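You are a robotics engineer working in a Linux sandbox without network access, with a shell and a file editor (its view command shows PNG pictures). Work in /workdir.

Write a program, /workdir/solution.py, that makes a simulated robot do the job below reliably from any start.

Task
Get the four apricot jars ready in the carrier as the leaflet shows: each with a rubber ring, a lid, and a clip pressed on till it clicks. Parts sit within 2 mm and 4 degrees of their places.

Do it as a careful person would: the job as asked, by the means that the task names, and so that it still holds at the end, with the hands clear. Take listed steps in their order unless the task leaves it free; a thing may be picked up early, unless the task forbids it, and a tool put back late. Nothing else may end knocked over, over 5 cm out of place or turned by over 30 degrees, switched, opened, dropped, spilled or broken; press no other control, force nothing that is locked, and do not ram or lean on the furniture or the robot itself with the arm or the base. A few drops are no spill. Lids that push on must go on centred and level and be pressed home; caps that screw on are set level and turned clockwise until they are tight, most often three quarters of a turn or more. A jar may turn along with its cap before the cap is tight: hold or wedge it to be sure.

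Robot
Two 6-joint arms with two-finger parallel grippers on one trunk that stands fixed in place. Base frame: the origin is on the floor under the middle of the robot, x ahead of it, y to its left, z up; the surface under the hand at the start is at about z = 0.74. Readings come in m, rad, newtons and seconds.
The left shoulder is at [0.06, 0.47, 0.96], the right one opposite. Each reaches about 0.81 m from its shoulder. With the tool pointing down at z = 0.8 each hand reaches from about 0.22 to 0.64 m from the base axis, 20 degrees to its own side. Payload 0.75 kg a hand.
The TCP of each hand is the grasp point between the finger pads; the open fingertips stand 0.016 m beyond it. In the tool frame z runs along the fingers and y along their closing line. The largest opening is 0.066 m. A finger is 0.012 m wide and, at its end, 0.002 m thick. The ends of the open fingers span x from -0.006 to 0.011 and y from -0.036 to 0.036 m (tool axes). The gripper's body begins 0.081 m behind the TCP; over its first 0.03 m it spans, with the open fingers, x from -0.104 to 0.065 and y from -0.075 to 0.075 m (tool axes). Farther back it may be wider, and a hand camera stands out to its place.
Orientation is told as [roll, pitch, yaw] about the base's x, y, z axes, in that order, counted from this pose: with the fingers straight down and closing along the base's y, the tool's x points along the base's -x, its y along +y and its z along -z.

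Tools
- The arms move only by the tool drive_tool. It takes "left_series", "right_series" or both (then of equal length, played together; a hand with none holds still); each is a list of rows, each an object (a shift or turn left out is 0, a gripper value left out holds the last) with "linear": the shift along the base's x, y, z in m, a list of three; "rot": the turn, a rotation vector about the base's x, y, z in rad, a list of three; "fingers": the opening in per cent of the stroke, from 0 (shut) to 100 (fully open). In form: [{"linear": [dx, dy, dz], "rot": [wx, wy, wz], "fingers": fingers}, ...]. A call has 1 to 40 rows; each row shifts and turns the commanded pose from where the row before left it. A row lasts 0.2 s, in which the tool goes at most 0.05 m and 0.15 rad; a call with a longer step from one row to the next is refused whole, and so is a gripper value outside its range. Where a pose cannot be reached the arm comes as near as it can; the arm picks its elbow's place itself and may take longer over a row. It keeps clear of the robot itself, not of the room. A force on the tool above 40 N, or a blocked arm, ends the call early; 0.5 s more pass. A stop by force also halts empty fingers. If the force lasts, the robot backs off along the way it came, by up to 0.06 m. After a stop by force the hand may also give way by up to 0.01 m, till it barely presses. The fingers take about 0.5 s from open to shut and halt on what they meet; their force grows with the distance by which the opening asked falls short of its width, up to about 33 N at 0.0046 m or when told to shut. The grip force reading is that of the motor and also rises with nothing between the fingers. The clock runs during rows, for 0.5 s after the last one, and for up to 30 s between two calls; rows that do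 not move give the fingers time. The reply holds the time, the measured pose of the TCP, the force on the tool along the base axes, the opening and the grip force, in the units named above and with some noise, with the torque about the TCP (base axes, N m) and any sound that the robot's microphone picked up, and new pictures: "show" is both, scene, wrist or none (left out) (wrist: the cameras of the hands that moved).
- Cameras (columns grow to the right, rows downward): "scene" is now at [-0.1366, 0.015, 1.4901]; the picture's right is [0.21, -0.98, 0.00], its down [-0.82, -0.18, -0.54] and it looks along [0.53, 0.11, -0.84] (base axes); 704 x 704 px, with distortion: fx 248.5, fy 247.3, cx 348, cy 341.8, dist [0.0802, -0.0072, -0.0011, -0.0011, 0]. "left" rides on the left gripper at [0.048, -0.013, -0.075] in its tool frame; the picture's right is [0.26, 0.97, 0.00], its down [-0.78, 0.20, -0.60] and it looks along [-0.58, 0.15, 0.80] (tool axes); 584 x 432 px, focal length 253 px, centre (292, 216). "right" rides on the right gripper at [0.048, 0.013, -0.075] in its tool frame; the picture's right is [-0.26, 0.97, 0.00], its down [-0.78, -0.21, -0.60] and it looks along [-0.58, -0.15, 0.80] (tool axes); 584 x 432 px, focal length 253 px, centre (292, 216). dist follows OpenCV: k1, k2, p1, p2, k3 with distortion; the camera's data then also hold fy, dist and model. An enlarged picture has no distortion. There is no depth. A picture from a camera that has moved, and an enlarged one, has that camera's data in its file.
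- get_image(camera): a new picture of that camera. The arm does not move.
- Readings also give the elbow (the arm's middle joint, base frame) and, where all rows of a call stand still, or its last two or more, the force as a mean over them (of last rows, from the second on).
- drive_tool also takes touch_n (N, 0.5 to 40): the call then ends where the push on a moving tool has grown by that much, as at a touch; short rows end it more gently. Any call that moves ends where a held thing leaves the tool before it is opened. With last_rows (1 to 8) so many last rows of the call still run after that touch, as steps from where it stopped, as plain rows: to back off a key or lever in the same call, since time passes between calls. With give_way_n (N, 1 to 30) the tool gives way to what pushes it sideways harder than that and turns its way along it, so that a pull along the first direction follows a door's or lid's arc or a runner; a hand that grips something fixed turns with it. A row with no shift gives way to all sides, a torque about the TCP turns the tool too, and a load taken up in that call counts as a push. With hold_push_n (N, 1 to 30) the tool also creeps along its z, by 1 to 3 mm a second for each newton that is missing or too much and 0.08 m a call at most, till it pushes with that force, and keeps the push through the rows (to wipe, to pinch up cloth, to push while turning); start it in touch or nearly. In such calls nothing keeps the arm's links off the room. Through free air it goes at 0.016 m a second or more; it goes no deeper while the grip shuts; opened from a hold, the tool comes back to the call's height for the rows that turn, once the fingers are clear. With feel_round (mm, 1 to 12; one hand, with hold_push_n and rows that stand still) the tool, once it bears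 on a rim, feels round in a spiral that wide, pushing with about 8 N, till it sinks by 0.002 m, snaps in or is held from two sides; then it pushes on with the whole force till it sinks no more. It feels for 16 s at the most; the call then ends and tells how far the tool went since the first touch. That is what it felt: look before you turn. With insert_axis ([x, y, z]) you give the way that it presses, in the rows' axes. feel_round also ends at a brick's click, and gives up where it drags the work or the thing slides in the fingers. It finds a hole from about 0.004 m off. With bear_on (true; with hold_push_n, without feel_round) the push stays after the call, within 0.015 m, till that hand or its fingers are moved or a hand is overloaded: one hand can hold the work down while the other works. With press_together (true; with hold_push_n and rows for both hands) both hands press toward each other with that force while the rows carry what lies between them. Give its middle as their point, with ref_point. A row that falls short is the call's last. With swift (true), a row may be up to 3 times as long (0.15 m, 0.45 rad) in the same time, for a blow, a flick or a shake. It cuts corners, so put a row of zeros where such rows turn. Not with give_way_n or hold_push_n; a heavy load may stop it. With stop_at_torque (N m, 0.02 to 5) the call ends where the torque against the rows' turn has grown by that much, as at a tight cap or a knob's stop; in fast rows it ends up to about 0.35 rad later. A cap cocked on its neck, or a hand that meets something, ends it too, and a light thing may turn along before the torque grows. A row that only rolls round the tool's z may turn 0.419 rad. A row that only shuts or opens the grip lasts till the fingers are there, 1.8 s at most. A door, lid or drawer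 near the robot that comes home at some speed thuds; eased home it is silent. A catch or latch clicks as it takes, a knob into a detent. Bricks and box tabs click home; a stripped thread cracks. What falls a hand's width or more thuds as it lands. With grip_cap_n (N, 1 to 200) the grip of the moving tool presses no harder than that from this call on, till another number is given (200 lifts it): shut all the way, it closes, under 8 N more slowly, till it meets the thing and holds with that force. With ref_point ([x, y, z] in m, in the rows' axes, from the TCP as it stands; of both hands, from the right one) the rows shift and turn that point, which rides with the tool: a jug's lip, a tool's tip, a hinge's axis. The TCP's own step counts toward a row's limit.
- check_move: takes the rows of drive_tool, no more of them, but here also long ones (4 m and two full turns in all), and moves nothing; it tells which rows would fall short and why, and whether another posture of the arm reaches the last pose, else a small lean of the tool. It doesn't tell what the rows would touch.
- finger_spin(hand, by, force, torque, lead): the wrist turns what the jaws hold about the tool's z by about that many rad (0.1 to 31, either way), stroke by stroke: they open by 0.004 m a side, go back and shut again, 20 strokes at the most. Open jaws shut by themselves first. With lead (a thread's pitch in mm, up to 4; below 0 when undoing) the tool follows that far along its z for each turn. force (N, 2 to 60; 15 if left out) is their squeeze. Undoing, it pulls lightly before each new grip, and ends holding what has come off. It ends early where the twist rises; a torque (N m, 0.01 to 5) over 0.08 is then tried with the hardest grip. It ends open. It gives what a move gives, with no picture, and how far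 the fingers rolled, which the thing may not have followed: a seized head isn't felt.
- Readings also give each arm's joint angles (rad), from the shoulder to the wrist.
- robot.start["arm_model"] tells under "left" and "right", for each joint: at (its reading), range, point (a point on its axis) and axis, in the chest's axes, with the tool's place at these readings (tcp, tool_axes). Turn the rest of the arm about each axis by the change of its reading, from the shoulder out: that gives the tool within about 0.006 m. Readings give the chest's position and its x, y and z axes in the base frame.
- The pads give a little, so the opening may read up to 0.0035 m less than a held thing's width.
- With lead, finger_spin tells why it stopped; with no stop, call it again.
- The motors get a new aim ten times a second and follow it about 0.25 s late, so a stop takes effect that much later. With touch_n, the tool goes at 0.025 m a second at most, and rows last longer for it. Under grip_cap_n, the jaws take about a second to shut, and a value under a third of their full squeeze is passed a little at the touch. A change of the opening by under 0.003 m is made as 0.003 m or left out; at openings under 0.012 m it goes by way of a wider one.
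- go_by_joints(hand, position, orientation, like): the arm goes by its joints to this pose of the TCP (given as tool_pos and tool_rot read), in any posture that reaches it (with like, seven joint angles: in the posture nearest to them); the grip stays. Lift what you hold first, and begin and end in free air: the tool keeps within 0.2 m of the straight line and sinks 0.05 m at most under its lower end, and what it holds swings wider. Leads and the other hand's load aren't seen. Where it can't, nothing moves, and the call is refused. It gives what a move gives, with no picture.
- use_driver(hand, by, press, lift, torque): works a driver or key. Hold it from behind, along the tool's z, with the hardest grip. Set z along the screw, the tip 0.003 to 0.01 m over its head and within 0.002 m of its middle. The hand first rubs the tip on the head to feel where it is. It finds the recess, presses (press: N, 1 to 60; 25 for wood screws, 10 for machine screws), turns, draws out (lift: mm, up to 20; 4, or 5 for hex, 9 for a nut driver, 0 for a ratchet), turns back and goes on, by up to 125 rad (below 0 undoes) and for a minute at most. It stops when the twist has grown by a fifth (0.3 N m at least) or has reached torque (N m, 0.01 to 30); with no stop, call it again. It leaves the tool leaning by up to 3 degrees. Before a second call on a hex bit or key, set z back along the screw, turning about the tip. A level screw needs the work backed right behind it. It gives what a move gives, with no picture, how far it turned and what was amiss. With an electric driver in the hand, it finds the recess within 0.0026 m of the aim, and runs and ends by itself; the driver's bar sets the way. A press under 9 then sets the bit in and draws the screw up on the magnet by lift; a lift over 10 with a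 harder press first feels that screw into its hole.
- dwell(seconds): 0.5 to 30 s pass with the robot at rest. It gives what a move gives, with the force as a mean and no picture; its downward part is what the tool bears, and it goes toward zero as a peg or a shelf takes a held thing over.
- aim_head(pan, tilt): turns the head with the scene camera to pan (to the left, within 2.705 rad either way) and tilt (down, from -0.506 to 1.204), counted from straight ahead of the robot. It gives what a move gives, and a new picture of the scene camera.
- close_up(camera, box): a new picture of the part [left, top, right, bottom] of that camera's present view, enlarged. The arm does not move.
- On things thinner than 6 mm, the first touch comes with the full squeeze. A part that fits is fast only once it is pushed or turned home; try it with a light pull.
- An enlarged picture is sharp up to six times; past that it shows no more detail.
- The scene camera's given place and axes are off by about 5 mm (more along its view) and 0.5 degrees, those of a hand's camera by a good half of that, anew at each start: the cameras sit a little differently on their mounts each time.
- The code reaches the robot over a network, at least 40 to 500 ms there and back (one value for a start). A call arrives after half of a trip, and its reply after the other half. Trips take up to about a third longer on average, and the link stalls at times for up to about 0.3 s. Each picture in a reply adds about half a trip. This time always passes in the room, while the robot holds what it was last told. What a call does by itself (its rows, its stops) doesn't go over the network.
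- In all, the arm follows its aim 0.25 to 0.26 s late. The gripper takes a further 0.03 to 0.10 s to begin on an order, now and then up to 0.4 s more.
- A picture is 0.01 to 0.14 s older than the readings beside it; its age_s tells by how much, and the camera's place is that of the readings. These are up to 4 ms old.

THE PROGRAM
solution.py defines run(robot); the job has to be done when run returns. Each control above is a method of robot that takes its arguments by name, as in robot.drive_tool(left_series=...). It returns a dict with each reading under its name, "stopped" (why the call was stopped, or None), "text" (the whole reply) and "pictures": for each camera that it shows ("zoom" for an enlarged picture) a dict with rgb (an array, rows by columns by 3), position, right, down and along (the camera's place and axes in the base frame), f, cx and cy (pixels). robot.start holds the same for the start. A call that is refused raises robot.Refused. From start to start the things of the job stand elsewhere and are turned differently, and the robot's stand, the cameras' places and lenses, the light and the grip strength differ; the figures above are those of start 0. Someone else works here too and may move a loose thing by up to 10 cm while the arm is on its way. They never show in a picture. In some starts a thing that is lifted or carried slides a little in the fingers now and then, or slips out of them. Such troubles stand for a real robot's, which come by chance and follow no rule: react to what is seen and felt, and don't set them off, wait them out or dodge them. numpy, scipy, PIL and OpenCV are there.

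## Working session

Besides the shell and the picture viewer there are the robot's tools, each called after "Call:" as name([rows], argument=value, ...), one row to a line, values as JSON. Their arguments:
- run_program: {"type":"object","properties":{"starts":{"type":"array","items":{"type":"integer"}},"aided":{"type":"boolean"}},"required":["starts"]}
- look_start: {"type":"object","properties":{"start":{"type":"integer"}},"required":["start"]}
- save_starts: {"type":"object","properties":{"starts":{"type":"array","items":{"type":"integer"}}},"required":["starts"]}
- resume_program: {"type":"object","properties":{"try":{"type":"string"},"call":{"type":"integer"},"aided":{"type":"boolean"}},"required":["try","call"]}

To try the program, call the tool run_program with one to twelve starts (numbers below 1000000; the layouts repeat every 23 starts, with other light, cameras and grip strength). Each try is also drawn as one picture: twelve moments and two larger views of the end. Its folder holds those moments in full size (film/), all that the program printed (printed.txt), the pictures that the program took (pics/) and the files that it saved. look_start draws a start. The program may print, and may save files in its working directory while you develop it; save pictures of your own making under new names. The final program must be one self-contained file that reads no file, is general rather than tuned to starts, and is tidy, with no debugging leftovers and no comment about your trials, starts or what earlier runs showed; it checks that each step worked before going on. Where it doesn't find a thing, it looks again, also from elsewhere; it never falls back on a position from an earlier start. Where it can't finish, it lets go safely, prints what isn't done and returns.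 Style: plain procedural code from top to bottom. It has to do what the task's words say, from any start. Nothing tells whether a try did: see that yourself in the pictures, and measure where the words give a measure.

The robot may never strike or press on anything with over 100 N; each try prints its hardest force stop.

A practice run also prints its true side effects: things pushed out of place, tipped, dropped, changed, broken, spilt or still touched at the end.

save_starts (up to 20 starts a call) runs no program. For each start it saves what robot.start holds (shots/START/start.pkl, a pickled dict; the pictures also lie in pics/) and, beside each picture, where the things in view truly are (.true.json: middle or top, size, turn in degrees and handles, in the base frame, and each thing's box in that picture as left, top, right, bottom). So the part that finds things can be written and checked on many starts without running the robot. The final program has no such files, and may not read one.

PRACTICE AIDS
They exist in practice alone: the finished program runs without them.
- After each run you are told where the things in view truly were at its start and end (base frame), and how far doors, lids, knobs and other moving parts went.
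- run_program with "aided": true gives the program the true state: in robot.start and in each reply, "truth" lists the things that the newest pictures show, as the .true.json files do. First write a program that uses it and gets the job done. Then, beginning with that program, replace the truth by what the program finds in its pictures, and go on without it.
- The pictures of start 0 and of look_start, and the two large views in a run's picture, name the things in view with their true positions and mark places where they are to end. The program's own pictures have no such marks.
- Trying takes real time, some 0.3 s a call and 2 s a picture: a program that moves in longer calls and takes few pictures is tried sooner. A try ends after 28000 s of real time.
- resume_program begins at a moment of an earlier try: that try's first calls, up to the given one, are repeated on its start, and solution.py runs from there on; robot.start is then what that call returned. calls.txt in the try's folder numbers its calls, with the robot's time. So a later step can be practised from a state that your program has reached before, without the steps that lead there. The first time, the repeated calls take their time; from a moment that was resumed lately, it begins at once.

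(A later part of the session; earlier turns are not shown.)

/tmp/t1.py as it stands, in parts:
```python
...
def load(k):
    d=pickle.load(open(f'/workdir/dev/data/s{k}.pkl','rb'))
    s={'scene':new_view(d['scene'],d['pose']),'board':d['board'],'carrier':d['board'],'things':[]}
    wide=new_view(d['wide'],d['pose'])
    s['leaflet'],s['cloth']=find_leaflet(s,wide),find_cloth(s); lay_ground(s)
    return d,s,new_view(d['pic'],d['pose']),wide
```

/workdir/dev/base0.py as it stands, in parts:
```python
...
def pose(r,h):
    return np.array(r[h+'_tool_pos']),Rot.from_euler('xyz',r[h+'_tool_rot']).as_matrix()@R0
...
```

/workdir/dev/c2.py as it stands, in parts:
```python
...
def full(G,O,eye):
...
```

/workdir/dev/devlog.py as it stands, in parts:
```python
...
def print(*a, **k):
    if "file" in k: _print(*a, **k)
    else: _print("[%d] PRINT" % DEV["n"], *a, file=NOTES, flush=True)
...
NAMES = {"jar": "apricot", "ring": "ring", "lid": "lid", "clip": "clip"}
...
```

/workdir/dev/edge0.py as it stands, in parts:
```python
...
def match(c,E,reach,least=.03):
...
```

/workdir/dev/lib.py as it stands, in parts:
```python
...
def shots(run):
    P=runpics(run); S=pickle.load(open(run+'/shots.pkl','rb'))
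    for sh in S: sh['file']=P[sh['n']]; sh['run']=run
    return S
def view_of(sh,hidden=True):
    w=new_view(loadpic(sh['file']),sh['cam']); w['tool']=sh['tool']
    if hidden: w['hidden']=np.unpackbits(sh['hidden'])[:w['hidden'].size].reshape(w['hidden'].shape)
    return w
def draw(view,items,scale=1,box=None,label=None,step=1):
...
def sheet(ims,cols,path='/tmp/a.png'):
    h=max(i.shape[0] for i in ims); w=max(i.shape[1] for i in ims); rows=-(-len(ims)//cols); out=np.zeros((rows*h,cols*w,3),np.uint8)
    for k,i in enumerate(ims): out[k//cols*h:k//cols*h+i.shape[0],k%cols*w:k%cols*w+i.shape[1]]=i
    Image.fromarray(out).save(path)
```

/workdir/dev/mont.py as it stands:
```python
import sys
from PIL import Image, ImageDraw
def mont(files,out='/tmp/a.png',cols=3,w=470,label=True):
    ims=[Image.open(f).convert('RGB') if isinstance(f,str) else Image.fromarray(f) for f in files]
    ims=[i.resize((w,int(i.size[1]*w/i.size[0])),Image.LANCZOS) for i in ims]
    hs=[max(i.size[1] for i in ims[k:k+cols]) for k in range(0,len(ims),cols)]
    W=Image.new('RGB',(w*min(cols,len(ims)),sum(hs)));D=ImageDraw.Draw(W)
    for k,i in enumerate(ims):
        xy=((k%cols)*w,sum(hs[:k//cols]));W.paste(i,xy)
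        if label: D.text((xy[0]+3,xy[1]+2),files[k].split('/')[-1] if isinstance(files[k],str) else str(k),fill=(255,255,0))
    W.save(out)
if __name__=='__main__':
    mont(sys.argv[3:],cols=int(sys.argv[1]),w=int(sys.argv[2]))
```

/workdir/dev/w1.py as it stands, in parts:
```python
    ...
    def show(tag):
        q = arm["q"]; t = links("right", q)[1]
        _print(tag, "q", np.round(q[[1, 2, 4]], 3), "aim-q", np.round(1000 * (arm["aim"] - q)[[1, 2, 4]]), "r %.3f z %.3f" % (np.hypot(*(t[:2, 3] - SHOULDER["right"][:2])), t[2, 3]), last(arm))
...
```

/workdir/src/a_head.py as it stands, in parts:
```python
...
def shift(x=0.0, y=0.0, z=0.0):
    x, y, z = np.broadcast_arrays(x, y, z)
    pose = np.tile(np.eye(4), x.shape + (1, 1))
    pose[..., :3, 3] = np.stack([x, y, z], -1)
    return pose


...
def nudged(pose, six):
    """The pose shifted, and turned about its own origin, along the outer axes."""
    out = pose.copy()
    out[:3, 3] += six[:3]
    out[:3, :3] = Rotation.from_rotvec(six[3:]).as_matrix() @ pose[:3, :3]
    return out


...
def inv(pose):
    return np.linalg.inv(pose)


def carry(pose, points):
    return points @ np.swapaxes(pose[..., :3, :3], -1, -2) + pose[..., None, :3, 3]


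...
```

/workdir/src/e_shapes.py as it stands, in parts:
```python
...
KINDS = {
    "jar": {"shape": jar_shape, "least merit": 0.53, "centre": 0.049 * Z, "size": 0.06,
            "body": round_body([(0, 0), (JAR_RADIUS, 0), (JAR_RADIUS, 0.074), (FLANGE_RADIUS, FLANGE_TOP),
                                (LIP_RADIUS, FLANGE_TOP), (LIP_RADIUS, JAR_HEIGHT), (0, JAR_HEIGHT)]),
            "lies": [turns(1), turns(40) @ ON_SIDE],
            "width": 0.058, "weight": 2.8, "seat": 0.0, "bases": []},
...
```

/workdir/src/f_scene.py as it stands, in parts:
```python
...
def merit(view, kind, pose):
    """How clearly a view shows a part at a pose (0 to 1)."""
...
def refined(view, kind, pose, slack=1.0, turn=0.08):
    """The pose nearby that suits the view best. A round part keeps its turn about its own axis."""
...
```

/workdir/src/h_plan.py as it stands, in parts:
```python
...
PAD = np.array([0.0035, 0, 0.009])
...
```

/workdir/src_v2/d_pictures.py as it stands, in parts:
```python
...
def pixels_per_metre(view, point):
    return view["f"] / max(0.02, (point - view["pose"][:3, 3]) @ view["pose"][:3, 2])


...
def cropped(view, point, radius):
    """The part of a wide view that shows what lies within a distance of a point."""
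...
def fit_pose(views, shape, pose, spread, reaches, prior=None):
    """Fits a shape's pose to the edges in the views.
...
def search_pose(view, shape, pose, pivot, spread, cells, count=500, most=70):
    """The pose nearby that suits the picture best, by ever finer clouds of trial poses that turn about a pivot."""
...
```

```bash
cd /workdir; cat > dev/show.py <<'EOF'
# show.py run:n run:n ...   draws the measured outlines on the shots
exec(open('/workdir/dev/lib.py').read())
ims=[]; cache={}
for a in sys.argv[1:]:
    run,n=a.split(':'); run=glob.glob('/workdir/runs/'+run)[0] if '_' in run else sorted(glob.glob('/workdir/runs/*_start'+run))[-1]
    S=cache.setdefault(run,None) or shots(run); cache[run]=S
    sel=[sh for sh in S if sh['n']==int(n)]
    v=view_of(sel[0])
    ims.append(draw(v,[(potted_jar_shape if sh['kind']=='base jar' else KINDS[sh['kind'].split()[-1]]['shape'],sh['pose']) for sh in sel],float(os.environ.get('S',0.7)),label=a))
sheet(ims,int(os.environ.get('C',3)))
EOF
python3 dev/show.py 35:334 43:510 43:513 32:695 32:699 42:583
```

```text
(no output)
```

View /tmp/a.png

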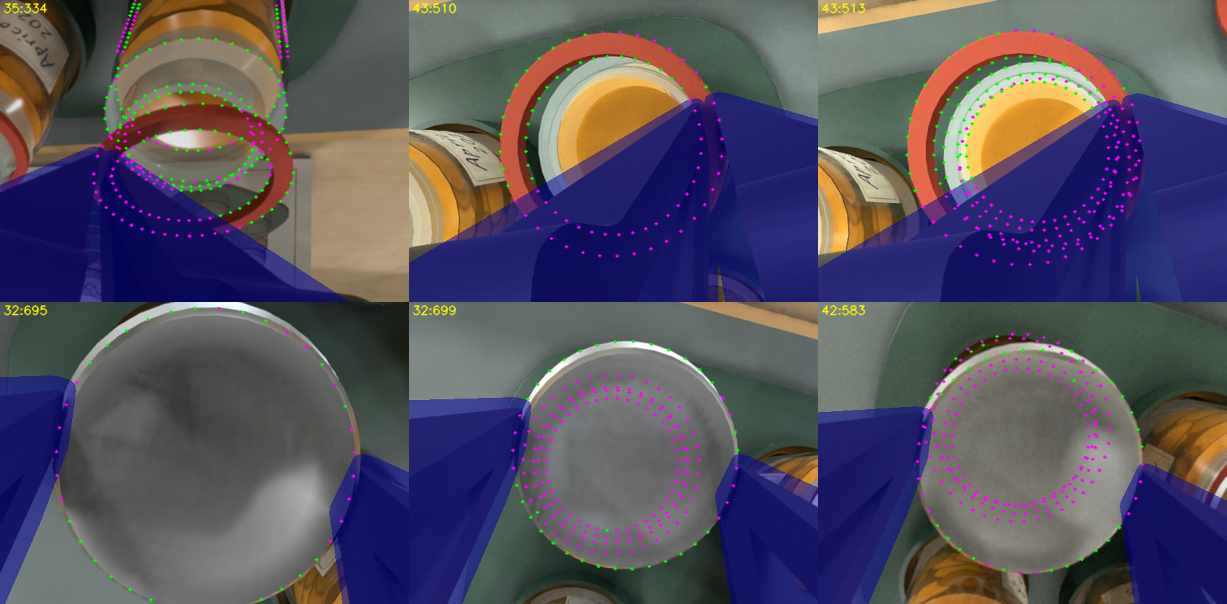

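```bash
cd /workdir; cat > dev/t10.py <<'EOF'
exec(open('/workdir/dev/lib.py').read())
import re
TC={"jar": 0.049, "ring": 0, "lid": 0.0052, "clip": -0.0066}; NAMES = {"jar": "apricot", "ring": "ring", "lid": "lid", "clip": "clip"}
def terr(sh,pose):
    p=inv(sh['board'])@pose; c=carry(p,TC[sh['kind']]*Z)[0]
    T=[t for t in sh['truth'] if NAMES[sh['kind']] in t['name']]
    if not T or sh['origin'] is None: return np.full(4,np.nan)
    t=min(T,key=lambda t:np.linalg.norm(np.array(t['centre'])-sh['origin']-c)); e=c-(np.array(t['centre'])-sh['origin'])
    return np.r_[e*1000,np.degrees(np.arccos(np.clip(p[2,2],-1,1)))-t['tilt']] if np.linalg.norm(e)<0.02 else np.full(4,np.nan)
def holds(pattern):
    for run in sorted(glob.glob('/workdir/runs/'+pattern)):
        S={(sh['n'],sh['kind']):sh for sh in shots(run)}; prev=-99
        for line in open(run+'/notes.txt'):
            m=re.match(r'\[(\d+)\] hold (\w+) \S+ \(([^)]*)\)',line)
            if m:
                n=int(m[1]); sh=S[n,m[2]]; g=np.array(m[3].split(),float)/1000
                if n-prev>5: yield run.split('/')[-1],sh,sh['tool']@nudged(inv(sh['tool'])@sh['pose'],-g)
                prev=n
EOF
cat > /tmp/a9.py <<'EOF'
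exec(open('/workdir/dev/t10.py').read())
def kept(view,kind,pose,turn,fs,ft,pivoted):
    model=KINDS[kind]; centre=carry(pose,model['centre'])[0]
    pivot=carry(view['tool'],PAD)[0] if pivoted else centre
    local=carry(inv(pose),pivot)[0]; view=cropped(view,centre,model['size']+0.01)
    shape=lambda eye:model['shape'](eye+local)-np.r_[local,np.zeros(8)]
    prior=pose@shift(*local); cell=max(2,round(0.0012*pixels_per_metre(view,centre)))
    f=search_pose(view,shape,prior,pivot,np.array([0.0012]*3+[turn]*3),sorted({cell,(cell+1)//2,2,1})[::-1])
    return fit_pose([view],shape,f,np.array([fs]*3+[ft]*3),(4,3,2,2,1.5,1.5),prior)[0]@shift(*-local)
R=[]
for run,sh,prior in list(holds('036*'))+list(holds('031*')):
    if sh['kind'] not in sys.argv[1:]: continue
    v=view_of(sh); k=sh['kind']
    P=[prior,sh['pose'],refined(v,k,prior,0.8,0.01),kept(v,k,prior,0.01,0.001,0.002,0),kept(v,k,prior,0.02,0.00015,0.004,1),kept(v,k,prior,0.02,0.0003,0.004,1),kept(v,k,prior,0.03,0.0001,0.008,1)]
    R.append((k,run,sh['n'],np.array([np.r_[terr(sh,p),merit(v,k,p)] for p in P])))
pickle.dump(R,open('/tmp/w/holds_%s.pkl'%sys.argv[1],'wb'))
for kind in sys.argv[1:]:
    r=np.array([x[3] for x in R if x[0]==kind]); print(kind,len(r))
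    for i,name in enumerate('prior current tight A B C D'.split()):
        e=r[:,i]; f=lambda a:np.nanpercentile(a,[50,90,97,100]).round(1)
        print('  %-8s xy'%name,f(np.hypot(e[:,0],e[:,1])),'z',f(abs(e[:,2])),'tilt',f(abs(e[:,3])),'merit',np.percentile(e[:,4],[0,10,50]).round(2),'loss',np.percentile(r[:,1,4]-e[:,4],[50,90,100]).round(2))
EOF
(python3 /tmp/a9.py ring jar > /tmp/p1.txt & python3 /tmp/a9.py lid clip > /tmp/p2.txt; wait); cat /tmp/p1.txt /tmp/p2.txt
```

```text
ring 56
  prior    xy [1.3 2.9 4.2 4.3] z [0.8 2.  2.7 2.8] tilt [1.  3.  5.2 5.8] merit [0.1  0.15 0.24] loss [0.35 0.47 0.57]
  current  xy [0.8 2.3 2.8 5.3] z [0.9 3.1 4.1 5. ] tilt [ 0.3  1.8  3.4 11. ] merit [0.48 0.54 0.59] loss [0. 0. 0.]
  tight    xy [0.9 1.9 4.3 7.4] z [0.7 2.  2.5 2.8] tilt [0.4 1.5 3.2 5.8] merit [0.31 0.48 0.57] loss [0.01 0.1  0.27]
  A        xy [0.9 2.9 4.3 4.7] z [0.8 1.4 2.  2.1] tilt [1.  3.  5.2 5.8] merit [0.2  0.34 0.5 ] loss [0.09 0.29 0.44]
  B        xy [1.2 2.9 4.1 4.3] z [0.9 1.7 2.5 2.6] tilt [1.  3.  5.1 5.8] merit [0.15 0.17 0.32] loss [0.29 0.42 0.51]
  C        xy [0.9 2.8 4.  4.4] z [0.9 1.7 2.  2.4] tilt [0.9 3.  5.  5.6] merit [0.18 0.25 0.49] loss [0.1  0.35 0.41]
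  D        xy [1.1 3.  4.  4.4] z [0.8 1.7 2.  2.4] tilt [0.7 2.7 4.6 5.4] merit [0.15 0.21 0.47] loss [0.14 0.39 0.51]
jar 73
  prior    xy [0.9 1.6 2.1 2.9] z [0.6 1.5 2.7 4.9] tilt [ 0.4  0.7  2.3 11.1] merit [0.16 0.25 0.32] loss [0.23 0.38 0.52]
  current  xy [0.6 1.3 2.4 6.6] z [ 0.5  1.1  1.7 12.2] tilt [0.4 0.9 1.7 7.7] merit [0.39 0.47 0.56] loss [0. 0. 0.]
  tight    xy [0.5 1.1 2.3 3.1] z [0.5 1.1 1.5 3.4] tilt [ 0.3  0.7  1.2 10.3] merit [0.36 0.47 0.57] loss [-0.    0.01  0.28]
  A        xy [0.5 1.  2.3 2.9] z [0.5 1.1 1.6 2.7] tilt [ 0.3  0.6  2.3 11.1] merit [0.34 0.47 0.56] loss [0.   0.05 0.34]
  B        xy [0.6 1.4 1.8 2.5] z [0.6 1.4 2.5 4.6] tilt [ 0.4  0.8  1.6 11.1] merit [0.22 0.37 0.53] loss [0.02 0.18 0.34]
  C        xy [0.5 1.  1.4 2.6] z [0.5 1.1 1.5 2.4] tilt [ 0.3  0.6  1.5 11. ] merit [0.25 0.46 0.57] loss [0.   0.04 0.3 ]
  D        xy [0.8 1.6 2.1 2.6] z [0.7 1.5 2.6 4.8] tilt [ 0.6  1.4  2.2 10.7] merit [0.27 0.34 0.42] loss [0.09 0.23 0.35]
lid 79
  prior    xy [0.8 1.4 2.  3.1] z [0.6 1.6 2.  4.4] tilt [0.3 0.8 0.9 5.7] merit [0.09 0.16 0.31] loss [0.43 0.6  0.75]
  current  xy [0.6 1.6 2.  2.1] z [0.7 1.2 1.3 1.8] tilt [ 0.3  0.6  3.4 14. ] merit [0.59 0.67 0.75] loss [0. 0. 0.]
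  tight    xy [0.6 1.7 2.  2.1] z [0.6 1.2 1.6 2.4] tilt [0.3 0.6 0.8 5.1] merit [0.47 0.67 0.75] loss [-0.    0.02  0.31]
  A        xy [0.6 1.5 2.  2.1] z [0.6 1.1 1.3 2.7] tilt [0.3 0.8 0.9 5.7] merit [0.49 0.66 0.74] loss [0.   0.03 0.29]
  B        xy [0.7 1.7 2.  2.8] z [0.6 1.3 1.5 4.3] tilt [0.3 0.7 0.9 5.7] merit [0.18 0.44 0.66] loss [0.05 0.27 0.58]
  C        xy [0.6 1.3 2.  2.1] z [0.5 1.  1.3 4.1] tilt [0.3 0.7 0.8 5.7] merit [0.38 0.64 0.74] loss [0.01 0.05 0.39]
  D        xy [0.8 1.5 2.2 3.1] z [0.6 1.4 1.9 4.4] tilt [0.4 1.1 1.7 5.6] merit [0.1  0.22 0.48] loss [0.26 0.54 0.74]
clip 68
  prior    xy [0.9 1.7 2.4 2.8] z [0.9 1.8 2.9 7. ] tilt [0.4 1.  2.1 3.9] merit [0.11 0.17 0.3 ] loss [0.3  0.46 0.53]
  current  xy [0.5 1.3 2.4 2.8] z [0.8 1.2 1.3 1.7] tilt [0.3 0.6 0.7 0.9] merit [0.37 0.52 0.63] loss [0. 0. 0.]
  tight    xy [0.5 1.4 2.1 2.6] z [0.8 1.2 1.8 2.6] tilt [0.3 0.6 1.6 2.4] merit [0.38 0.52 0.62] loss [0.   0.01 0.23]
  A        xy [0.5 1.3 1.9 2.6] z [0.8 1.2 1.5 3.1] tilt [0.4 1.  2.1 3.9] merit [0.32 0.51 0.59] loss [0.01 0.1  0.35]
  B        xy [0.6 1.4 1.9 2.7] z [0.9 1.4 2.4 7. ] tilt [0.4 0.9 2.  3.8] merit [0.15 0.4  0.55] loss [0.04 0.19 0.43]
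  C        xy [0.6 1.3 2.3 2.8] z [0.8 1.3 2.3 6.3] tilt [0.4 0.9 2.1 3.9] merit [0.24 0.5  0.61] loss [0.01 0.07 0.34]
  D        xy [0.6 1.7 2.3 2.7] z [0.9 1.8 2.9 7. ] tilt [0.5 1.1 2.1 3.6] merit [0.12 0.26 0.51] loss [0.09 0.41 0.45]
```

```bash
cd /workdir; cat > /tmp/a10.py <<'EOF'
import pickle, numpy as np
R=[x for x in pickle.load(open('/tmp/w/holds_ring.pkl','rb')) if x[0]=='ring']
f=lambda e:'%4.1f %4.1f %4.1f t%3.0f m%.2f'%tuple(e)
print(np.nanmedian([x[3][:3,:4] for x in R],0))
for k,run,n,r in R:
    if max(np.linalg.norm(r[1,:3]),np.linalg.norm(r[2,:3]))>2.2: print('%s:%d'%(run.replace('start',''),n),'|',f(r[0])[:-6],'|',f(r[1]),'|',f(r[2]))
EOF
python3 /tmp/a10.py
```

```text
[[ 0.34167122  0.36615697 -0.80740828  0.3014311 ]
 [ 0.10892987  0.2260471  -0.91354379 -0.12696009]
 [ 0.0848188   0.06060888 -0.6884336  -0.05423516]]
036_23:319 |  2.8  1.5 -2.7 t  2 |  0.4 -0.0 -1.1 t -0 m0.57 | -1.1 -3.9  0.5 t  1 m0.56
036_24:329 | -1.1  0.1 -0.7 t -0 | -0.3  0.9 -3.2 t -2 m0.56 | -0.6  0.6 -2.5 t -1 m0.56
036_25:258 | -0.2  0.0 -0.4 t -0 | -2.2  0.0  0.4 t -0 m0.52 | -1.0  0.2  0.1 t  0 m0.54
036_25:319 | -0.8  0.9 -0.7 t -0 |  1.3  0.4 -2.2 t -1 m0.61 |  1.3  0.5 -2.1 t -1 m0.61
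036_25:382 |  2.5  0.7 -2.7 t  4 | -0.4 -1.4 -0.4 t  0 m0.59 |  0.5 -2.1 -0.1 t  2 m0.46
036_32:277 | -0.4  0.3 -1.1 t  3 | -0.1 -0.4 -3.6 t -3 m0.56 |  0.2 -0.2 -0.2 t  2 m0.44
036_32:413 | -0.3 -0.9 -1.0 t  0 | -1.2 -2.6 -0.0 t  1 m0.54 |  0.1  0.9 -1.9 t  1 m0.50
036_35:334 | -0.7 -0.4 -0.7 t -0 |  1.0 -0.4 -2.7 t -2 m0.62 |  0.8 -0.4 -2.5 t -1 m0.62
036_35:599 |  3.5  2.4 -2.8 t  5 |  0.4  0.3 -1.1 t  1 m0.58 |  4.0  2.5 -2.0 t  3 m0.31
036_42:367 |  3.2  2.5 -1.8 t  5 |  0.8 -0.6 -0.5 t  0 m0.66 |  3.3 -0.0 -1.3 t  3 m0.41
036_42:422 |  1.2 -0.3 -0.8 t -0 |  0.9 -0.5 -3.0 t -2 m0.53 |  0.9 -0.1 -1.7 t -1 m0.52
036_43:510 | -0.8 -0.6 -0.9 t  2 |  2.4 -0.1 -4.4 t  0 m0.58 |  0.6 -0.5 -0.1 t  2 m0.52
036_43:657 |  1.3  1.0 -0.6 t  1 |  1.5  2.1 -3.1 t  0 m0.57 |  0.3  1.0 -1.0 t  1 m0.52
036_43:754 |  0.6  1.1 -1.9 t  2 |  1.2  1.8 -1.6 t -1 m0.59 |  0.6  0.8  0.6 t  1 m0.49
036_44:336 |  0.3 -1.0 -0.3 t -0 | -1.8  0.6 -5.0 t -4 m0.52 | -0.9  0.0 -2.4 t -1 m0.51
031_0:256 |  3.3  2.8 -1.2 t  3 |  0.1  0.4 -0.5 t -0 m0.60 |  4.1  6.1 -2.8 t -0 m0.50
031_16:279 | -1.4 -0.5 -0.8 t  0 |  0.5 -0.3 -3.0 t -2 m0.58 | -0.0  0.1 -1.6 t -1 m0.57
031_16:308 | -0.6  1.3  0.7 t -1 | -0.6  1.9 -3.9 t  1 m0.58 | -0.1  0.3 -1.5 t -1 m0.49
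031_8:347 |  1.1  0.8 -0.5 t -1 | -2.6 -1.1  0.5 t  0 m0.48 | -1.4 -0.5  0.1 t -0 m0.47
031_9:525 |  0.4  3.9 -1.9 t -6 |  1.8  5.0 -3.6 t 11 m0.56 |  0.9  1.6 -1.4 t -6 m0.50
031_9:554 | -1.3  0.9 -1.3 t  2 |  2.6  0.2 -3.1 t -2 m0.58 |  1.7 -0.1 -1.3 t -0 m0.55
```

```bash
cd /workdir; wc -l src/*.py; ls dev; ls runs | tail -20
```

```text
   86 src/a_head.py
   92 src/b_arm.py
  151 src/c_motion.py
  302 src/d_pictures.py
  199 src/e_shapes.py
  334 src/f_scene.py
  192 src/g_travel.py
  138 src/h_plan.py
  499 src/i_work.py
 1993 total
CAL.pkl
D.pkl
G.pkl
base0.py
c1.py
c2.py
c3.py
c4.py
c5.py
calls.py
data
devlog.py
dims.py
e1.py
e2.py
e3.py
e4.py
e5.py
e6.py
ed.py
edge0.py
full.py
jl.py
k1.py
kin0.py
lib.py
m1.py
mk.sh
mkdata.py
mont.py
names.py
nt.sh
pics.py
poses_009_start0.pkl
poses_009_start16.pkl
poses_all.pkl
show.py
src_old1
src_old2
t1.py
t10.py
t7.py
t8.py
t9.py
tools.py
w1.py
w2.py
x1.py
x2.py
x3.py
x4.py
x5.py
x6.py
x7.py
y1.py
z1.py
z2.py
031_start0
031_start1
031_start16
031_start2
031_start20
031_start21
031_start8
031_start9
032_start21
033_start21
034_start0
035_start0
036_start23
036_start24
036_start25
036_start32
036_start35
036_start42
036_start43
036_start44
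```

```bash
cd /workdir; cat src/i_work.py
```

```text
# ---------------------------------------------------------------- measuring from close by

def look_at(s, arm, point, size, subject=None, then=None):
    """A close view from a hand's camera of what lies within a distance of a point."""
    q, gaze = looking_postures(s, arm, point[None], 0.075 + 2 * size + np.array([0, 0.04, 0.09]), 0.01)
    if not len(q):
        raise Mishap("the %s arm cannot look there" % arm["hand"])
    eyes = (tool_at(arm, q) @ mount(arm))[:, :3, 3]
    marks = point + 0.6 * min(size, 0.04) * spokes(6)
    rays = marks[:, None] + np.linspace(0.2, 1, 14)[:, None] * (eyes[:, None, None] - marks[:, None])
    blocked = (rays[..., 2] < relief_of(s, subject)[cells_of(rays)][..., 0]).any(2).mean(1)
    costs = (posture_costs(q) + 8 * blocked + 25 * (gaze[:, 2] + 0.87) ** 2 + 10 * np.linalg.norm(eyes - point, axis=1)
             + 0.15 * np.abs(q - (arm["q"] if then is None else then)).sum(1))
    travel(s, arm, q[costs.argmin()], STROKE)
    return hand_view(s, arm, around(point, size + 0.012))


def measured(view, kind, guesses, slack):
    """The pose near one of some guesses that suits a view best, and its merit.

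    A round part that seems to lie nearly level is taken as level, unless that suits the view less well.
    """
    pose = max((refined(view, kind, guess, slack) for guess in guesses), key=lambda pose: merit(view, kind, pose))
    best, axis = merit(view, kind, pose), pose[:3, 2]
    true_axis = unit(axis * ([0, 0, 1] if abs(axis[2]) > 0.7 else [1, 1, 0]))
    if kind != "clip" and axis @ true_axis > np.cos(6 * DEG):
        level = nudged(pose, np.r_[0, 0, 0, np.cross(axis, true_axis)])
        level = fit_pose([view], KINDS[kind]["shape"], level, [0.003] * 3 + [1e-4, 1e-4, 0.05], (5, 3, 2, 1.5, 1.5))[0]
        if merit(view, kind, level) > best - 0.04:
            return level, max(best, merit(view, kind, level))
    return pose, best


def close_look(s, arm, thing, then=None):
    """Measures a thing from close by, trying other ways for it to lie as well; False if it is not there."""
    kind = thing["kind"]
    view = screened(s, look_at(s, arm, centre_of(thing), KINDS[kind]["size"] + 0.004, thing, then), thing)
    pose, quality = measured(view, kind, [thing["pose"]], 1)
    if thing["pocket"] is None or quality < 0.5:
        cell = max(2, round(0.0013 * pixels_per_metre(view, centre_of(thing))))
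        others = sweep(view, kind, body_of(thing)[:, 2].min(), around(centre_of(thing), 0.014), cell)
        others = [other for other in others if overlap(thing, {"kind": kind, "pose": other})]
        pose, quality = measured(view, kind, [pose, thing["pose"]] + others[:6], 1.5)
    note("see", kind, "%.2f" % quality, "moved", mm(centre_of(dict(thing, pose=pose)) - centre_of(thing)), vs(s, dict(thing, pose=pose)), shot(view, kind, pose))
    if quality > 0.42:
        thing["pose"] = pose
    return quality > 0.42


def still_there(s, arm, thing):
    """Measures a thing once more from the hand over it. It is taken to lie as before, unless the view says otherwise."""
    kind = thing["kind"]
    view = screened(s, hand_view(s, arm, around(centre_of(thing), KINDS[kind]["size"] + 0.004)), thing)
    kept, (turned, quality) = refined(view, kind, thing["pose"], 0.8, 0.01), measured(view, kind, [thing["pose"]], 1)
    pose = turned if quality > max(0.55, merit(view, kind, kept) + 0.07) else kept
    note("hover", kind, "%.2f/%.2f" % (merit(view, kind, kept), quality), "moved", mm(centre_of(dict(thing, pose=pose)) - centre_of(thing)), vs(s, dict(thing, pose=pose)), shot(view, kind, pose))
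    if merit(view, kind, pose) < 0.34:
        return False
    thing["pose"] = pose
    return True


def measure_hold(s, arm, view):
    """Measures how the hand holds its load; False if the view does not show it."""
    kind, guess = arm["load"]["kind"], view["tool"] @ arm["hold"]
    pose = max((refined(view, kind, guess, slack) for slack in (0.7, 2, 4)), key=lambda pose: merit(view, kind, pose))
    note("hold", kind, "%.2f" % merit(view, kind, pose), mm(gap(arm["hold"], inv(view["tool"]) @ pose)), vs(s, dict(arm["load"], pose=pose)), shot(view, kind, pose))
    if merit(view, kind, pose) < 0.38:
        return False
    arm["hold"], arm["load"]["pose"] = inv(view["tool"]) @ pose, pose
    return True


def seat_offset(s, view, kind, pocket):
    """How far a close view shows the part that is to bear a new one from where it is known to be."""
    base = seated(s, KINDS[kind]["bases"][-1], pocket)
    pose, _, share, hits = fit_seated(screened(s, view, base), base["kind"], base["pose"])
    note("base", base["kind"], "%.2f" % share, hits, mm(pose[:3, 3] - base["pose"][:3, 3]), vs(s, dict(base, pose=pose)), shot(view, "base " + base["kind"], pose))
    if kind == "clip" and hits >= 20 and share < 0.6:
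        raise Mishap("the lid is not seen under the clip")
    return (pose - base["pose"])[:3, 3] * (hits >= 30 and share > 0.45)


def search_around(s, kind):
    """Looks over the table with the hands' cameras until a missing part of a kind is found."""
    x, y = grid((-0.2, -0.07, 0.06, 0.19), np.arange(-0.4, 0.5, 0.16))
    points = carry(s["board"], np.c_[x, y, 0 * x])
    for point in sorted(points, key=lambda point: np.linalg.norm(point - s["last seen"])):
        arm = s["left" if point[1] > 0 else "right"]
        use_only(s, arm)
        view = look_at(s, arm, point, 0.11)
        view = hiding(view, [carry(s["leaflet"], LEAFLET_CORNERS)] + [body_of(thing)[::9] for thing in s["things"]])
        known = len(s["things"])
        discover(s, view, kind, around(point, 0.13), 3)
        if len(s["things"]) > known:
            return


def use_only(s, arm):
    for hand in HANDS:
        if s[hand] is not arm:
            park(s, s[hand])


# ---------------------------------------------------------------- taking and setting down

CAUGHT = 0.0035


def gripping(arm):
    """Whether the opening fits the load. A clip's leg is too thin to tell."""
    kind = arm["load"]["kind"]
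    if kind == "clip" and arm["release"] == NARROW:
        return arm["opening"] < 0.003
    return -0.0045 < arm["opening"] - KINDS[kind]["width"] < 0.004


def hover_over(plan):
    """The planned tool pose, lifted until the fingertips are just above the thing."""
    tips = carry(plan["tool"], hand_body(plan["grip"]["opening"])[:16])
    return lifted(plan["tool"], body_of(plan["thing"])[:, 2].max() + 0.005 - tips[:, 2].min())


def grasp(s, plan):
    """Comes down around a thing and shuts the fingers on it."""
    arm, thing, grip = plan["arm"], plan["thing"], plan["grip"]
    model, hold = KINDS[thing["kind"]], inv(grip["tool"])
    depth = 0.0005 if thing["kind"] == "ring" else 0
    if not (land(s, arm, hover_over(plan), PAD, 0.001, 0.002) and land(s, arm, lifted(plan["tool"], -depth), PAD, 0.0008, 0.0011)):
        raise Mishap("the fingers do not come down around the " + thing["kind"])
    set_fingers(s, arm, 0)
    note("shut", last(arm), mm(gap(plan["tool"], tool_now(arm))))
    arm.update(load=thing, hold=hold, origin=thing["pose"], release=grip["opening"], push=-model["weight"],
               push_at=carry(hold, model["centre"])[0])
    if not gripping(arm):
        let_go(s, arm)
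        raise Mishap("the fingers missed the " + thing["kind"])


def let_go(s, arm):
    relax(s, arm)
    set_fingers(s, arm, arm["release"])
    arm["load"] = None
    withdraw(s, arm)


def reach_for(s, plan):
    """Brings the open hand over a thing. Should the plan fail, the next one is to take a different grip."""
    hand, grip, version = plan["choice"]
    plan["thing"]["failed"][hand, grip] += 1
    plan["thing"]["failed"][hand, :, version] += 1
    use_only(s, plan["arm"])
    approach(s, plan["arm"], hover_over(plan), plan["grip"]["opening"])


def pick(s, plan):
    """Makes sure that a thing is still there, takes it with the planned grip and lifts it clear."""
    arm, thing = plan["arm"], plan["thing"]
    relative = inv(thing["pose"]) @ plan["tool"]
    reach_for(s, plan)
    if not still_there(s, arm, thing):
        raise Mishap("the %s is no longer there" % thing["kind"])
    if apart(plan["tool"], thing["pose"] @ relative) > 0.006:
        raise Mishap("the %s has moved" % thing["kind"])
    grasp(s, dict(plan, tool=thing["pose"] @ relative))
    haul(s, arm)
    withdraw(s, arm)


def way_down(s, arm, relief, goal, pocket):
    """The best poses by which the load can come to a goal, and what speaks against them."""
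    kind = arm["load"]["kind"]
    versions = (levelled(kind, goal) @ SPINS[kind])[:, None]
    ways = shift(0, 0, [0.02, 0.008, 0.001]) @ versions if pocket is None else versions @ WAYS_ON[kind]
    costs = tool_costs(arm, relief, shift(0, 0, 0.002) @ ways[:, -1] @ inv(arm["hold"]), arm["release"], burden(arm))
    return ways[costs.argmin()], costs.min()


def line_up(s, arm, goal, pocket):
    """Carries the load over its goal, measures both there, and gives the tool's poses on the way down."""
    thing, relief = arm["load"], relief_of(s, arm["load"])
    model, on_jar = KINDS[thing["kind"]], pocket is not None and thing["kind"] != "jar"
    for _ in range(3):
        way, cost = way_down(s, arm, relief, goal, pocket)
        if np.isinf(cost):
            raise Mishap("the %s cannot be set down there as it is held" % thing["kind"])
        approach(s, arm, way[0] @ inv(arm["hold"]))
        points = [around(carry(way[0], model["centre"])[0], model["size"] + 0.004)] + [around(goal[:3, 3], 0.038)] * on_jar
        hold, view = arm["hold"], hand_view(s, arm, np.vstack(points))
        if not (gripping(arm) and measure_hold(s, arm, view)):
            raise Mishap("the %s is not seen in the hand" % thing["kind"])
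        if apart(hold, arm["hold"]) < 0.006:
            break
    if on_jar:
        view = hiding(view, [body_of(thing)[::9]] * (thing["kind"] != "ring"))
        way = shift(*seat_offset(s, view, thing["kind"], pocket)) @ way
    tools = way @ inv(arm["hold"])
    tools[-1, 2, 3] += np.clip(0.001 - clearance(relief, tools[-1:], hand_body(arm["release"]))[0, 0], 0, 0.004)
    return tools


def deliver(s, arm, goal, pocket):
    """Sets the load down at a goal: its seat in a pocket, or a place on the table."""
    thing, tools = arm["load"], line_up(s, arm, goal, pocket)
    snaps = pocket is not None and thing["kind"] == "clip"
    steps = tools[:-1] if snaps else tools
    for count, tool in enumerate(steps, 1):
        across, upright = (0.0005, 0.001) if count == len(steps) and pocket is not None else (0.001, 0.002)
        if not land(s, arm, tool, arm["hold"][:3, 3], across, upright):
            raise Mishap("the %s does not go into its place" % thing["kind"])
    note("at goal", mm(carry(tool_now(arm), arm["hold"][:3, 3])[0] - carry(tool, arm["hold"][:3, 3])[0]), last(arm))
    if snaps:
        thing["clicked"] = snap_on(s, arm, *tools[-2:])
    thing.update({"pose": goal.copy(), "pocket": pocket, "least merit": KINDS[thing["kind"]]["least merit"]})
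    let_go(s, arm)


def press_home(s, arm, tool, point, most):
    """Presses down with a point of the tool's frame, harder and harder, until a clip clicks.

    Gives how far over its place the point has stayed; the press is given up at once if that is far.
    """
    arm["push_at"], s["heard"] = point, ""
    glide(s, arm, tool)
    for force in range(2, most + 1, 3):
        arm["push"] = force
        try:
            drive(s, arm, aims_for(arm, [joints_for(arm, shift(0, 0, -0.003) @ tool)]), 0.2)
        except Mishap:
            break
        note("press", force, mm(carry(tool_now(arm), point)[0] - carry(tool, point)[0]), last(arm), quiet="snap" not in s["heard"] and 2 < force < most - 2)
        if "snap" in s["heard"] or (carry(tool_now(arm), point) - carry(tool, point))[0, 2] > CAUGHT:
            break
    height = (carry(tool_now(arm), point) - carry(tool, point))[0, 2]
    relax(s, arm)
    return height


def snap_on(s, arm, over, down):
    """Presses the held clip onto its jar; True if it clicks. Where a hook catches on the lid, it goes a little aside."""
    point, along = arm["hold"][:3, 3], (down @ arm["hold"])[:3, 0]
    for aside in (0, 0.0009, -0.0009, 0.0018, -0.0018):
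        if aside and not land(s, arm, shift(*aside * along) @ over, point, 0.0005, 0.0015):
            break
        if press_home(s, arm, shift(*aside * along) @ down, point, 23) < CAUGHT or "snap" in s["heard"]:
            return "snap" in s["heard"]
    raise Mishap("the clip does not pass over the lid")


def press_again(s, clip):
    """Presses a clip that is on its jar, but has not clicked, with the tips of the shut fingers in its valley."""
    relief = relief_of(s)
    versions = clip["pose"] @ spin(2, np.array([70, 80, 90, 100, 110, 250, 260, 270, 280, 290]) * DEG)
    tools = (versions[:, None] @ np.array([tip_grip(0 * Z, tilt) for tilt in LEANS])).reshape(-1, 4, 4)
    costs = np.array([tool_costs(s[hand], relief, shift(0, 0, 0.002) @ tools, 0, 0) for hand in HANDS])
    if np.isinf(costs.min()):
        raise Mishap("no fingertip reaches the clip")
    hand, which = np.unravel_index(costs.argmin(), costs.shape)
    arm, tool = s[HANDS[hand]], tools[which]
    tip = carry(inv(tool), clip["pose"][:3, 3])[0]
    approach(s, arm, lifted(tool, 0.016), 0)
    if land(s, arm, lifted(tool, 0.007), tip, 0.0007, 0.0015):
        press_home(s, arm, shift(0, 0, 0.002) @ tool, tip, 44)
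        clip["clicked"] = "snap" in s["heard"]
    withdraw(s, arm)


def recentre(s, pocket, twist):
    """Shifts a jar, with all that is on it, to the middle of its pocket, and turns it back by an angle."""
    jar = seated(s, "jar", pocket)
    plan = plan_hop(s, [jar], pocket)
    if plan is None or plan["pocket"] is None:
        raise Mishap("no grip reaches the jar in its pocket")
    arm, middle = plan["arm"], seat_pose(s, "jar", pocket)[:3, 3]
    reach_for(s, plan)
    grasp(s, plan)
    tool = tool_now(arm)
    base = jar["pose"][:3, 3] - tool[:3, 1] * carry(inv(tool), centre_of(jar))[0, 1]
    goal = shift(*middle + 0.001 * Z) @ spin(2, -twist) @ shift(*-base) @ tool
    note("recentre", pocket, mm(middle - base), "twist %.1f" % (twist / DEG))
    try:
        land(s, arm, goal, carry(inv(tool), base)[0], 0.0004, 0.0012)
        shift_stack(s, pocket, middle - jar["pose"][:3, 3])
    finally:
        let_go(s, arm)
    jar["failed"] *= 0.3


def put_back(s, arm):
    """Sets the load down where it came from or, where it is held too differently for that, on the table."""
    thing, relief = arm["load"], relief_of(s, arm["load"])
    arm["push"] = -burden(arm)
    haul(s, arm)
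    withdraw(s, arm)
    way, cost = way_down(s, arm, relief, arm["origin"], None)
    if np.isinf(cost):
        goals = stopovers(s, relief, thing["kind"], tool_now(arm) @ arm["hold"])
        way, cost = min([(way, cost)] + [way_down(s, arm, relief, goal, None) for goal in goals], key=lambda pair: pair[1])
    tools = way @ inv(arm["hold"])
    approach(s, arm, tools[0])
    glide(s, arm, tools[-1])
    thing["pose"] = way[-1]
    let_go(s, arm)


def recover(s):
    """Empties the hands after a mishap, and parks them by a high way, since things may have moved."""
    for arm in (s[hand] for hand in HANDS if s[hand]["load"] is not None):
        set_fingers(s, arm, 0)
        if gripping(arm):
            put_back(s, arm)
        else:
            s["last seen"] = tool_now(arm)[:3, 3]
            forget(s, arm["load"])
            arm.update(load=None, push=0.0)
    for hand in HANDS:
        s[hand]["trim"] = np.zeros(6)
        park(s, s[hand], s["board"][2, 3] + 0.115)


# ---------------------------------------------------------------- the job

MOST_STEPS, MOST_TRIES = 160, 16


def nearer_arm(s, thing):
    return s["left" if centre_of(thing)[1] > 0 else "right"]


def loose_parts(s, kind):
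    return [thing for thing in of_kind(s, kind) if thing["pocket"] is None]


def next_plan(s, kind, pocket):
    """Measures the handiest part of a kind from close by, and plans its next move."""
    if not loose_parts(s, kind):
        s["mirages"] = []
        s["tries"][kind, pocket] += MOST_TRIES // 4
        search_around(s, kind)
    loose = loose_parts(s, kind)
    if not loose:
        raise Mishap("no %s is found" % kind)
    in_the_way = [thing for thing in loose if overlap(thing, {"kind": kind, "pose": seat_pose(s, kind, pocket)})]
    plan = plan_hop(s, in_the_way or loose, pocket)
    thing = plan["thing"] if plan else loose[0]
    arm = plan["arm"] if plan else nearer_arm(s, thing)
    use_only(s, arm)
    s["last seen"] = centre_of(thing)
    if not close_look(s, arm, thing, plan and joints_for(arm, plan["tool"])):
        forget(s, thing)
        s["mirages"].append(thing)
        raise Mishap("the %s is not where it seemed to be" % kind)
    plan = plan_hop(s, [thing], pocket)
    if plan is None:
        raise Mishap("no grip reaches the " + kind)
    return plan


def off_seat(s, thing):
    """How far a seated part is from its place sideways and in height, how much it tilts, and how much a clip is turned."""
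    miss = inv(seat_pose(s, thing["kind"], thing["pocket"])) @ thing["pose"]
    twist = np.arctan(miss[1, 0] / miss[0, 0]) if thing["kind"] == "clip" else 0.0
    return np.hypot(*miss[:2, 3]), abs(miss[2, 3]), np.arccos(min(1, miss[2, 2])), twist


def inspect(s, arm, thing):
    """Makes sure from close by that a part sits on its seat."""
    kind = thing["kind"]
    if not (close_look(s, arm, thing) or thing["clicked"]):
        forget(s, thing)
        raise Mishap("the %s is not where it was put" % kind)
    across, upright, tilt, _ = off_seat(s, thing)
    note("inspect", kind, mm([across, upright]), "%.1f" % (tilt / DEG), "TRUE", true_seat(s, kind, thing["pocket"]))
    if not thing["clicked"] and (across > 0.005 or upright > 0.003 or tilt > 4.5 * DEG):
        thing["pocket"] = None
        raise Mishap("the %s does not sit right" % kind)


def bring(s, kind, pocket):
    """Brings a part of a kind to its seat in a pocket, or to a place on the table on the way there."""
    plan = next_plan(s, kind, pocket)
    thing, arm = plan["thing"], plan["arm"]
    note("PLAN", kind, pocket, where(s, thing), arm["hand"], *plan["choice"][1:], "tilt %.0f cost %.1f" % (np.arccos(-plan["tool"][2, 2]) / DEG, plan["cost"]), "seat" if plan["pocket"] is not None else where(s, dict(thing, pose=plan["goal"])))
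    pick(s, plan)
    deliver(s, arm, plan["goal"], plan["pocket"])
    thing["failed"] *= 0
    if thing["pocket"] is not None and not thing["clicked"]:
        inspect(s, arm, thing)


def mend(s, pocket):
    """Sets right what the last survey showed to be amiss in a pocket; False if there is nothing.

    The limits are tight at first, and widen with each try, so that a part is not moved to and fro for ever.
    """
    jar, top = stack_on(s, pocket)[0], stack_on(s, pocket)[-1]
    kind, (across, _, _, twist) = top["kind"], off_seat(s, top)
    mends = s["mends"][kind, pocket]
    allowed = 0.0013 + 0.0001 * mends + (0.0004 if kind in ("jar", "ring") else 0)
    if mends >= MOST_TRIES:
        return False
    s["mends"][kind, pocket] += 1
    if top["merit"] <= top["least merit"]:
        inspect(s, nearer_arm(s, top), top)
        top["least merit"] = min(KINDS[kind]["least merit"], 0.85 * top["merit"])
    elif kind == "clip" and not top["clicked"] and across < 0.0018 and mends % 3 < 2:
        press_again(s, top)
    elif kind == "clip" and not top["clicked"] or kind == "lid" and across > allowed:
        top["pocket"] = None
        bring(s, kind, pocket)
    elif kind != "lid" and (off_seat(s, jar)[0] > allowed or abs(twist) > (2.2 + 0.2 * mends) * DEG):
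        recentre(s, pocket, twist)
    else:
        s["mends"][kind, pocket] = mends
        return False
    return True


def take_step(s):
    """Looks at how things stand and does what comes next: jars, rings, lids, clips. False if nothing is left to do."""
    use_only(s, None)
    survey(s)
    for hand in HANDS:
        if s[hand]["doubt"] > CALIBRATED:
            s["tries"][hand] += 1
            calibrate(s, s[hand], 10 + 4 * s["tries"][hand])
            return s[hand]["doubt"] == CALIBRATED or s["tries"][hand] < 5
    if any(stack_on(s, pocket) and mend(s, pocket) for pocket in range(len(POCKETS))):
        return True
    for layer, kind in enumerate(KINDS):
        for pocket in range(len(POCKETS)):
            if len(stack_on(s, pocket)) == layer and s["tries"][kind, pocket] < MOST_TRIES:
                s["tries"][kind, pocket] += 1
                bring(s, kind, pocket)
                return True
    return False


def work(s):
    """Takes step after step. After a mishap the hands are emptied first; if even that fails time after time, it ends."""
    setbacks = 0
    for _ in range(MOST_STEPS):
        try:
            if setbacks:
                recover(s)
                setbacks = 0
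            note(snapshot(s), quiet=True)
            if not take_step(s):
                return
        except Mishap as mishap:
            print("Setback:", mishap)
            setbacks += 1
            if setbacks > 6:
                return


def abandon(s, arm):
    """Lowers the load until it touches something, lets it go there and lifts the hand."""
    series = arm["hand"] + "_series"
    command(s, "drive_tool", touch_n=8, **{series: [{"linear": [0, 0, -0.01]}] * 30})
    set_fingers(s, arm, arm["release"])
    command(s, "drive_tool", **{series: [{"linear": [0, 0, 0.02]}] * 6})


def shortcomings(s):
    found = []
    for pocket, name in enumerate(POCKET_NAMES):
        for kind in KINDS:
            part = seated(s, kind, pocket)
            if part is None:
                found.append("the %s pocket has no %s" % (name, kind))
            elif kind == "clip" and not part["clicked"]:
                found.append("the %s clip has not clicked" % name)
            elif off_seat(s, part)[0] > 0.002 or abs(off_seat(s, part)[3]) > 4 * DEG:
                found.append("the %s %s is off its place" % (name, kind))
    return found


def run(robot):
    start = robot.start
    s = {"robot": robot, "heard": "", "things": [], "mirages": [], "tries": Counter(), "mends": Counter(),
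         "scene": new_view(start["pictures"]["scene"], stated_pose(start["pictures"]["scene"]))}
    s.update({hand: new_arm(start, hand) for hand in HANDS})
    take_readings(s, start)
    try:
        for hand in HANDS:
            regain_aim(s, s[hand])
            move(s, s[hand], [park_joints(hand)])
        find_board(s)
        work(s)
        for hand in HANDS:
            if s[hand]["load"] is not None:
                abandon(s, s[hand])
    except Mishap as mishap:
        print("Stopped:", mishap)
    left = shortcomings(s)
    print("Not done: " + "; ".join(left) if left else "All four jars are ready in the carrier.")
```

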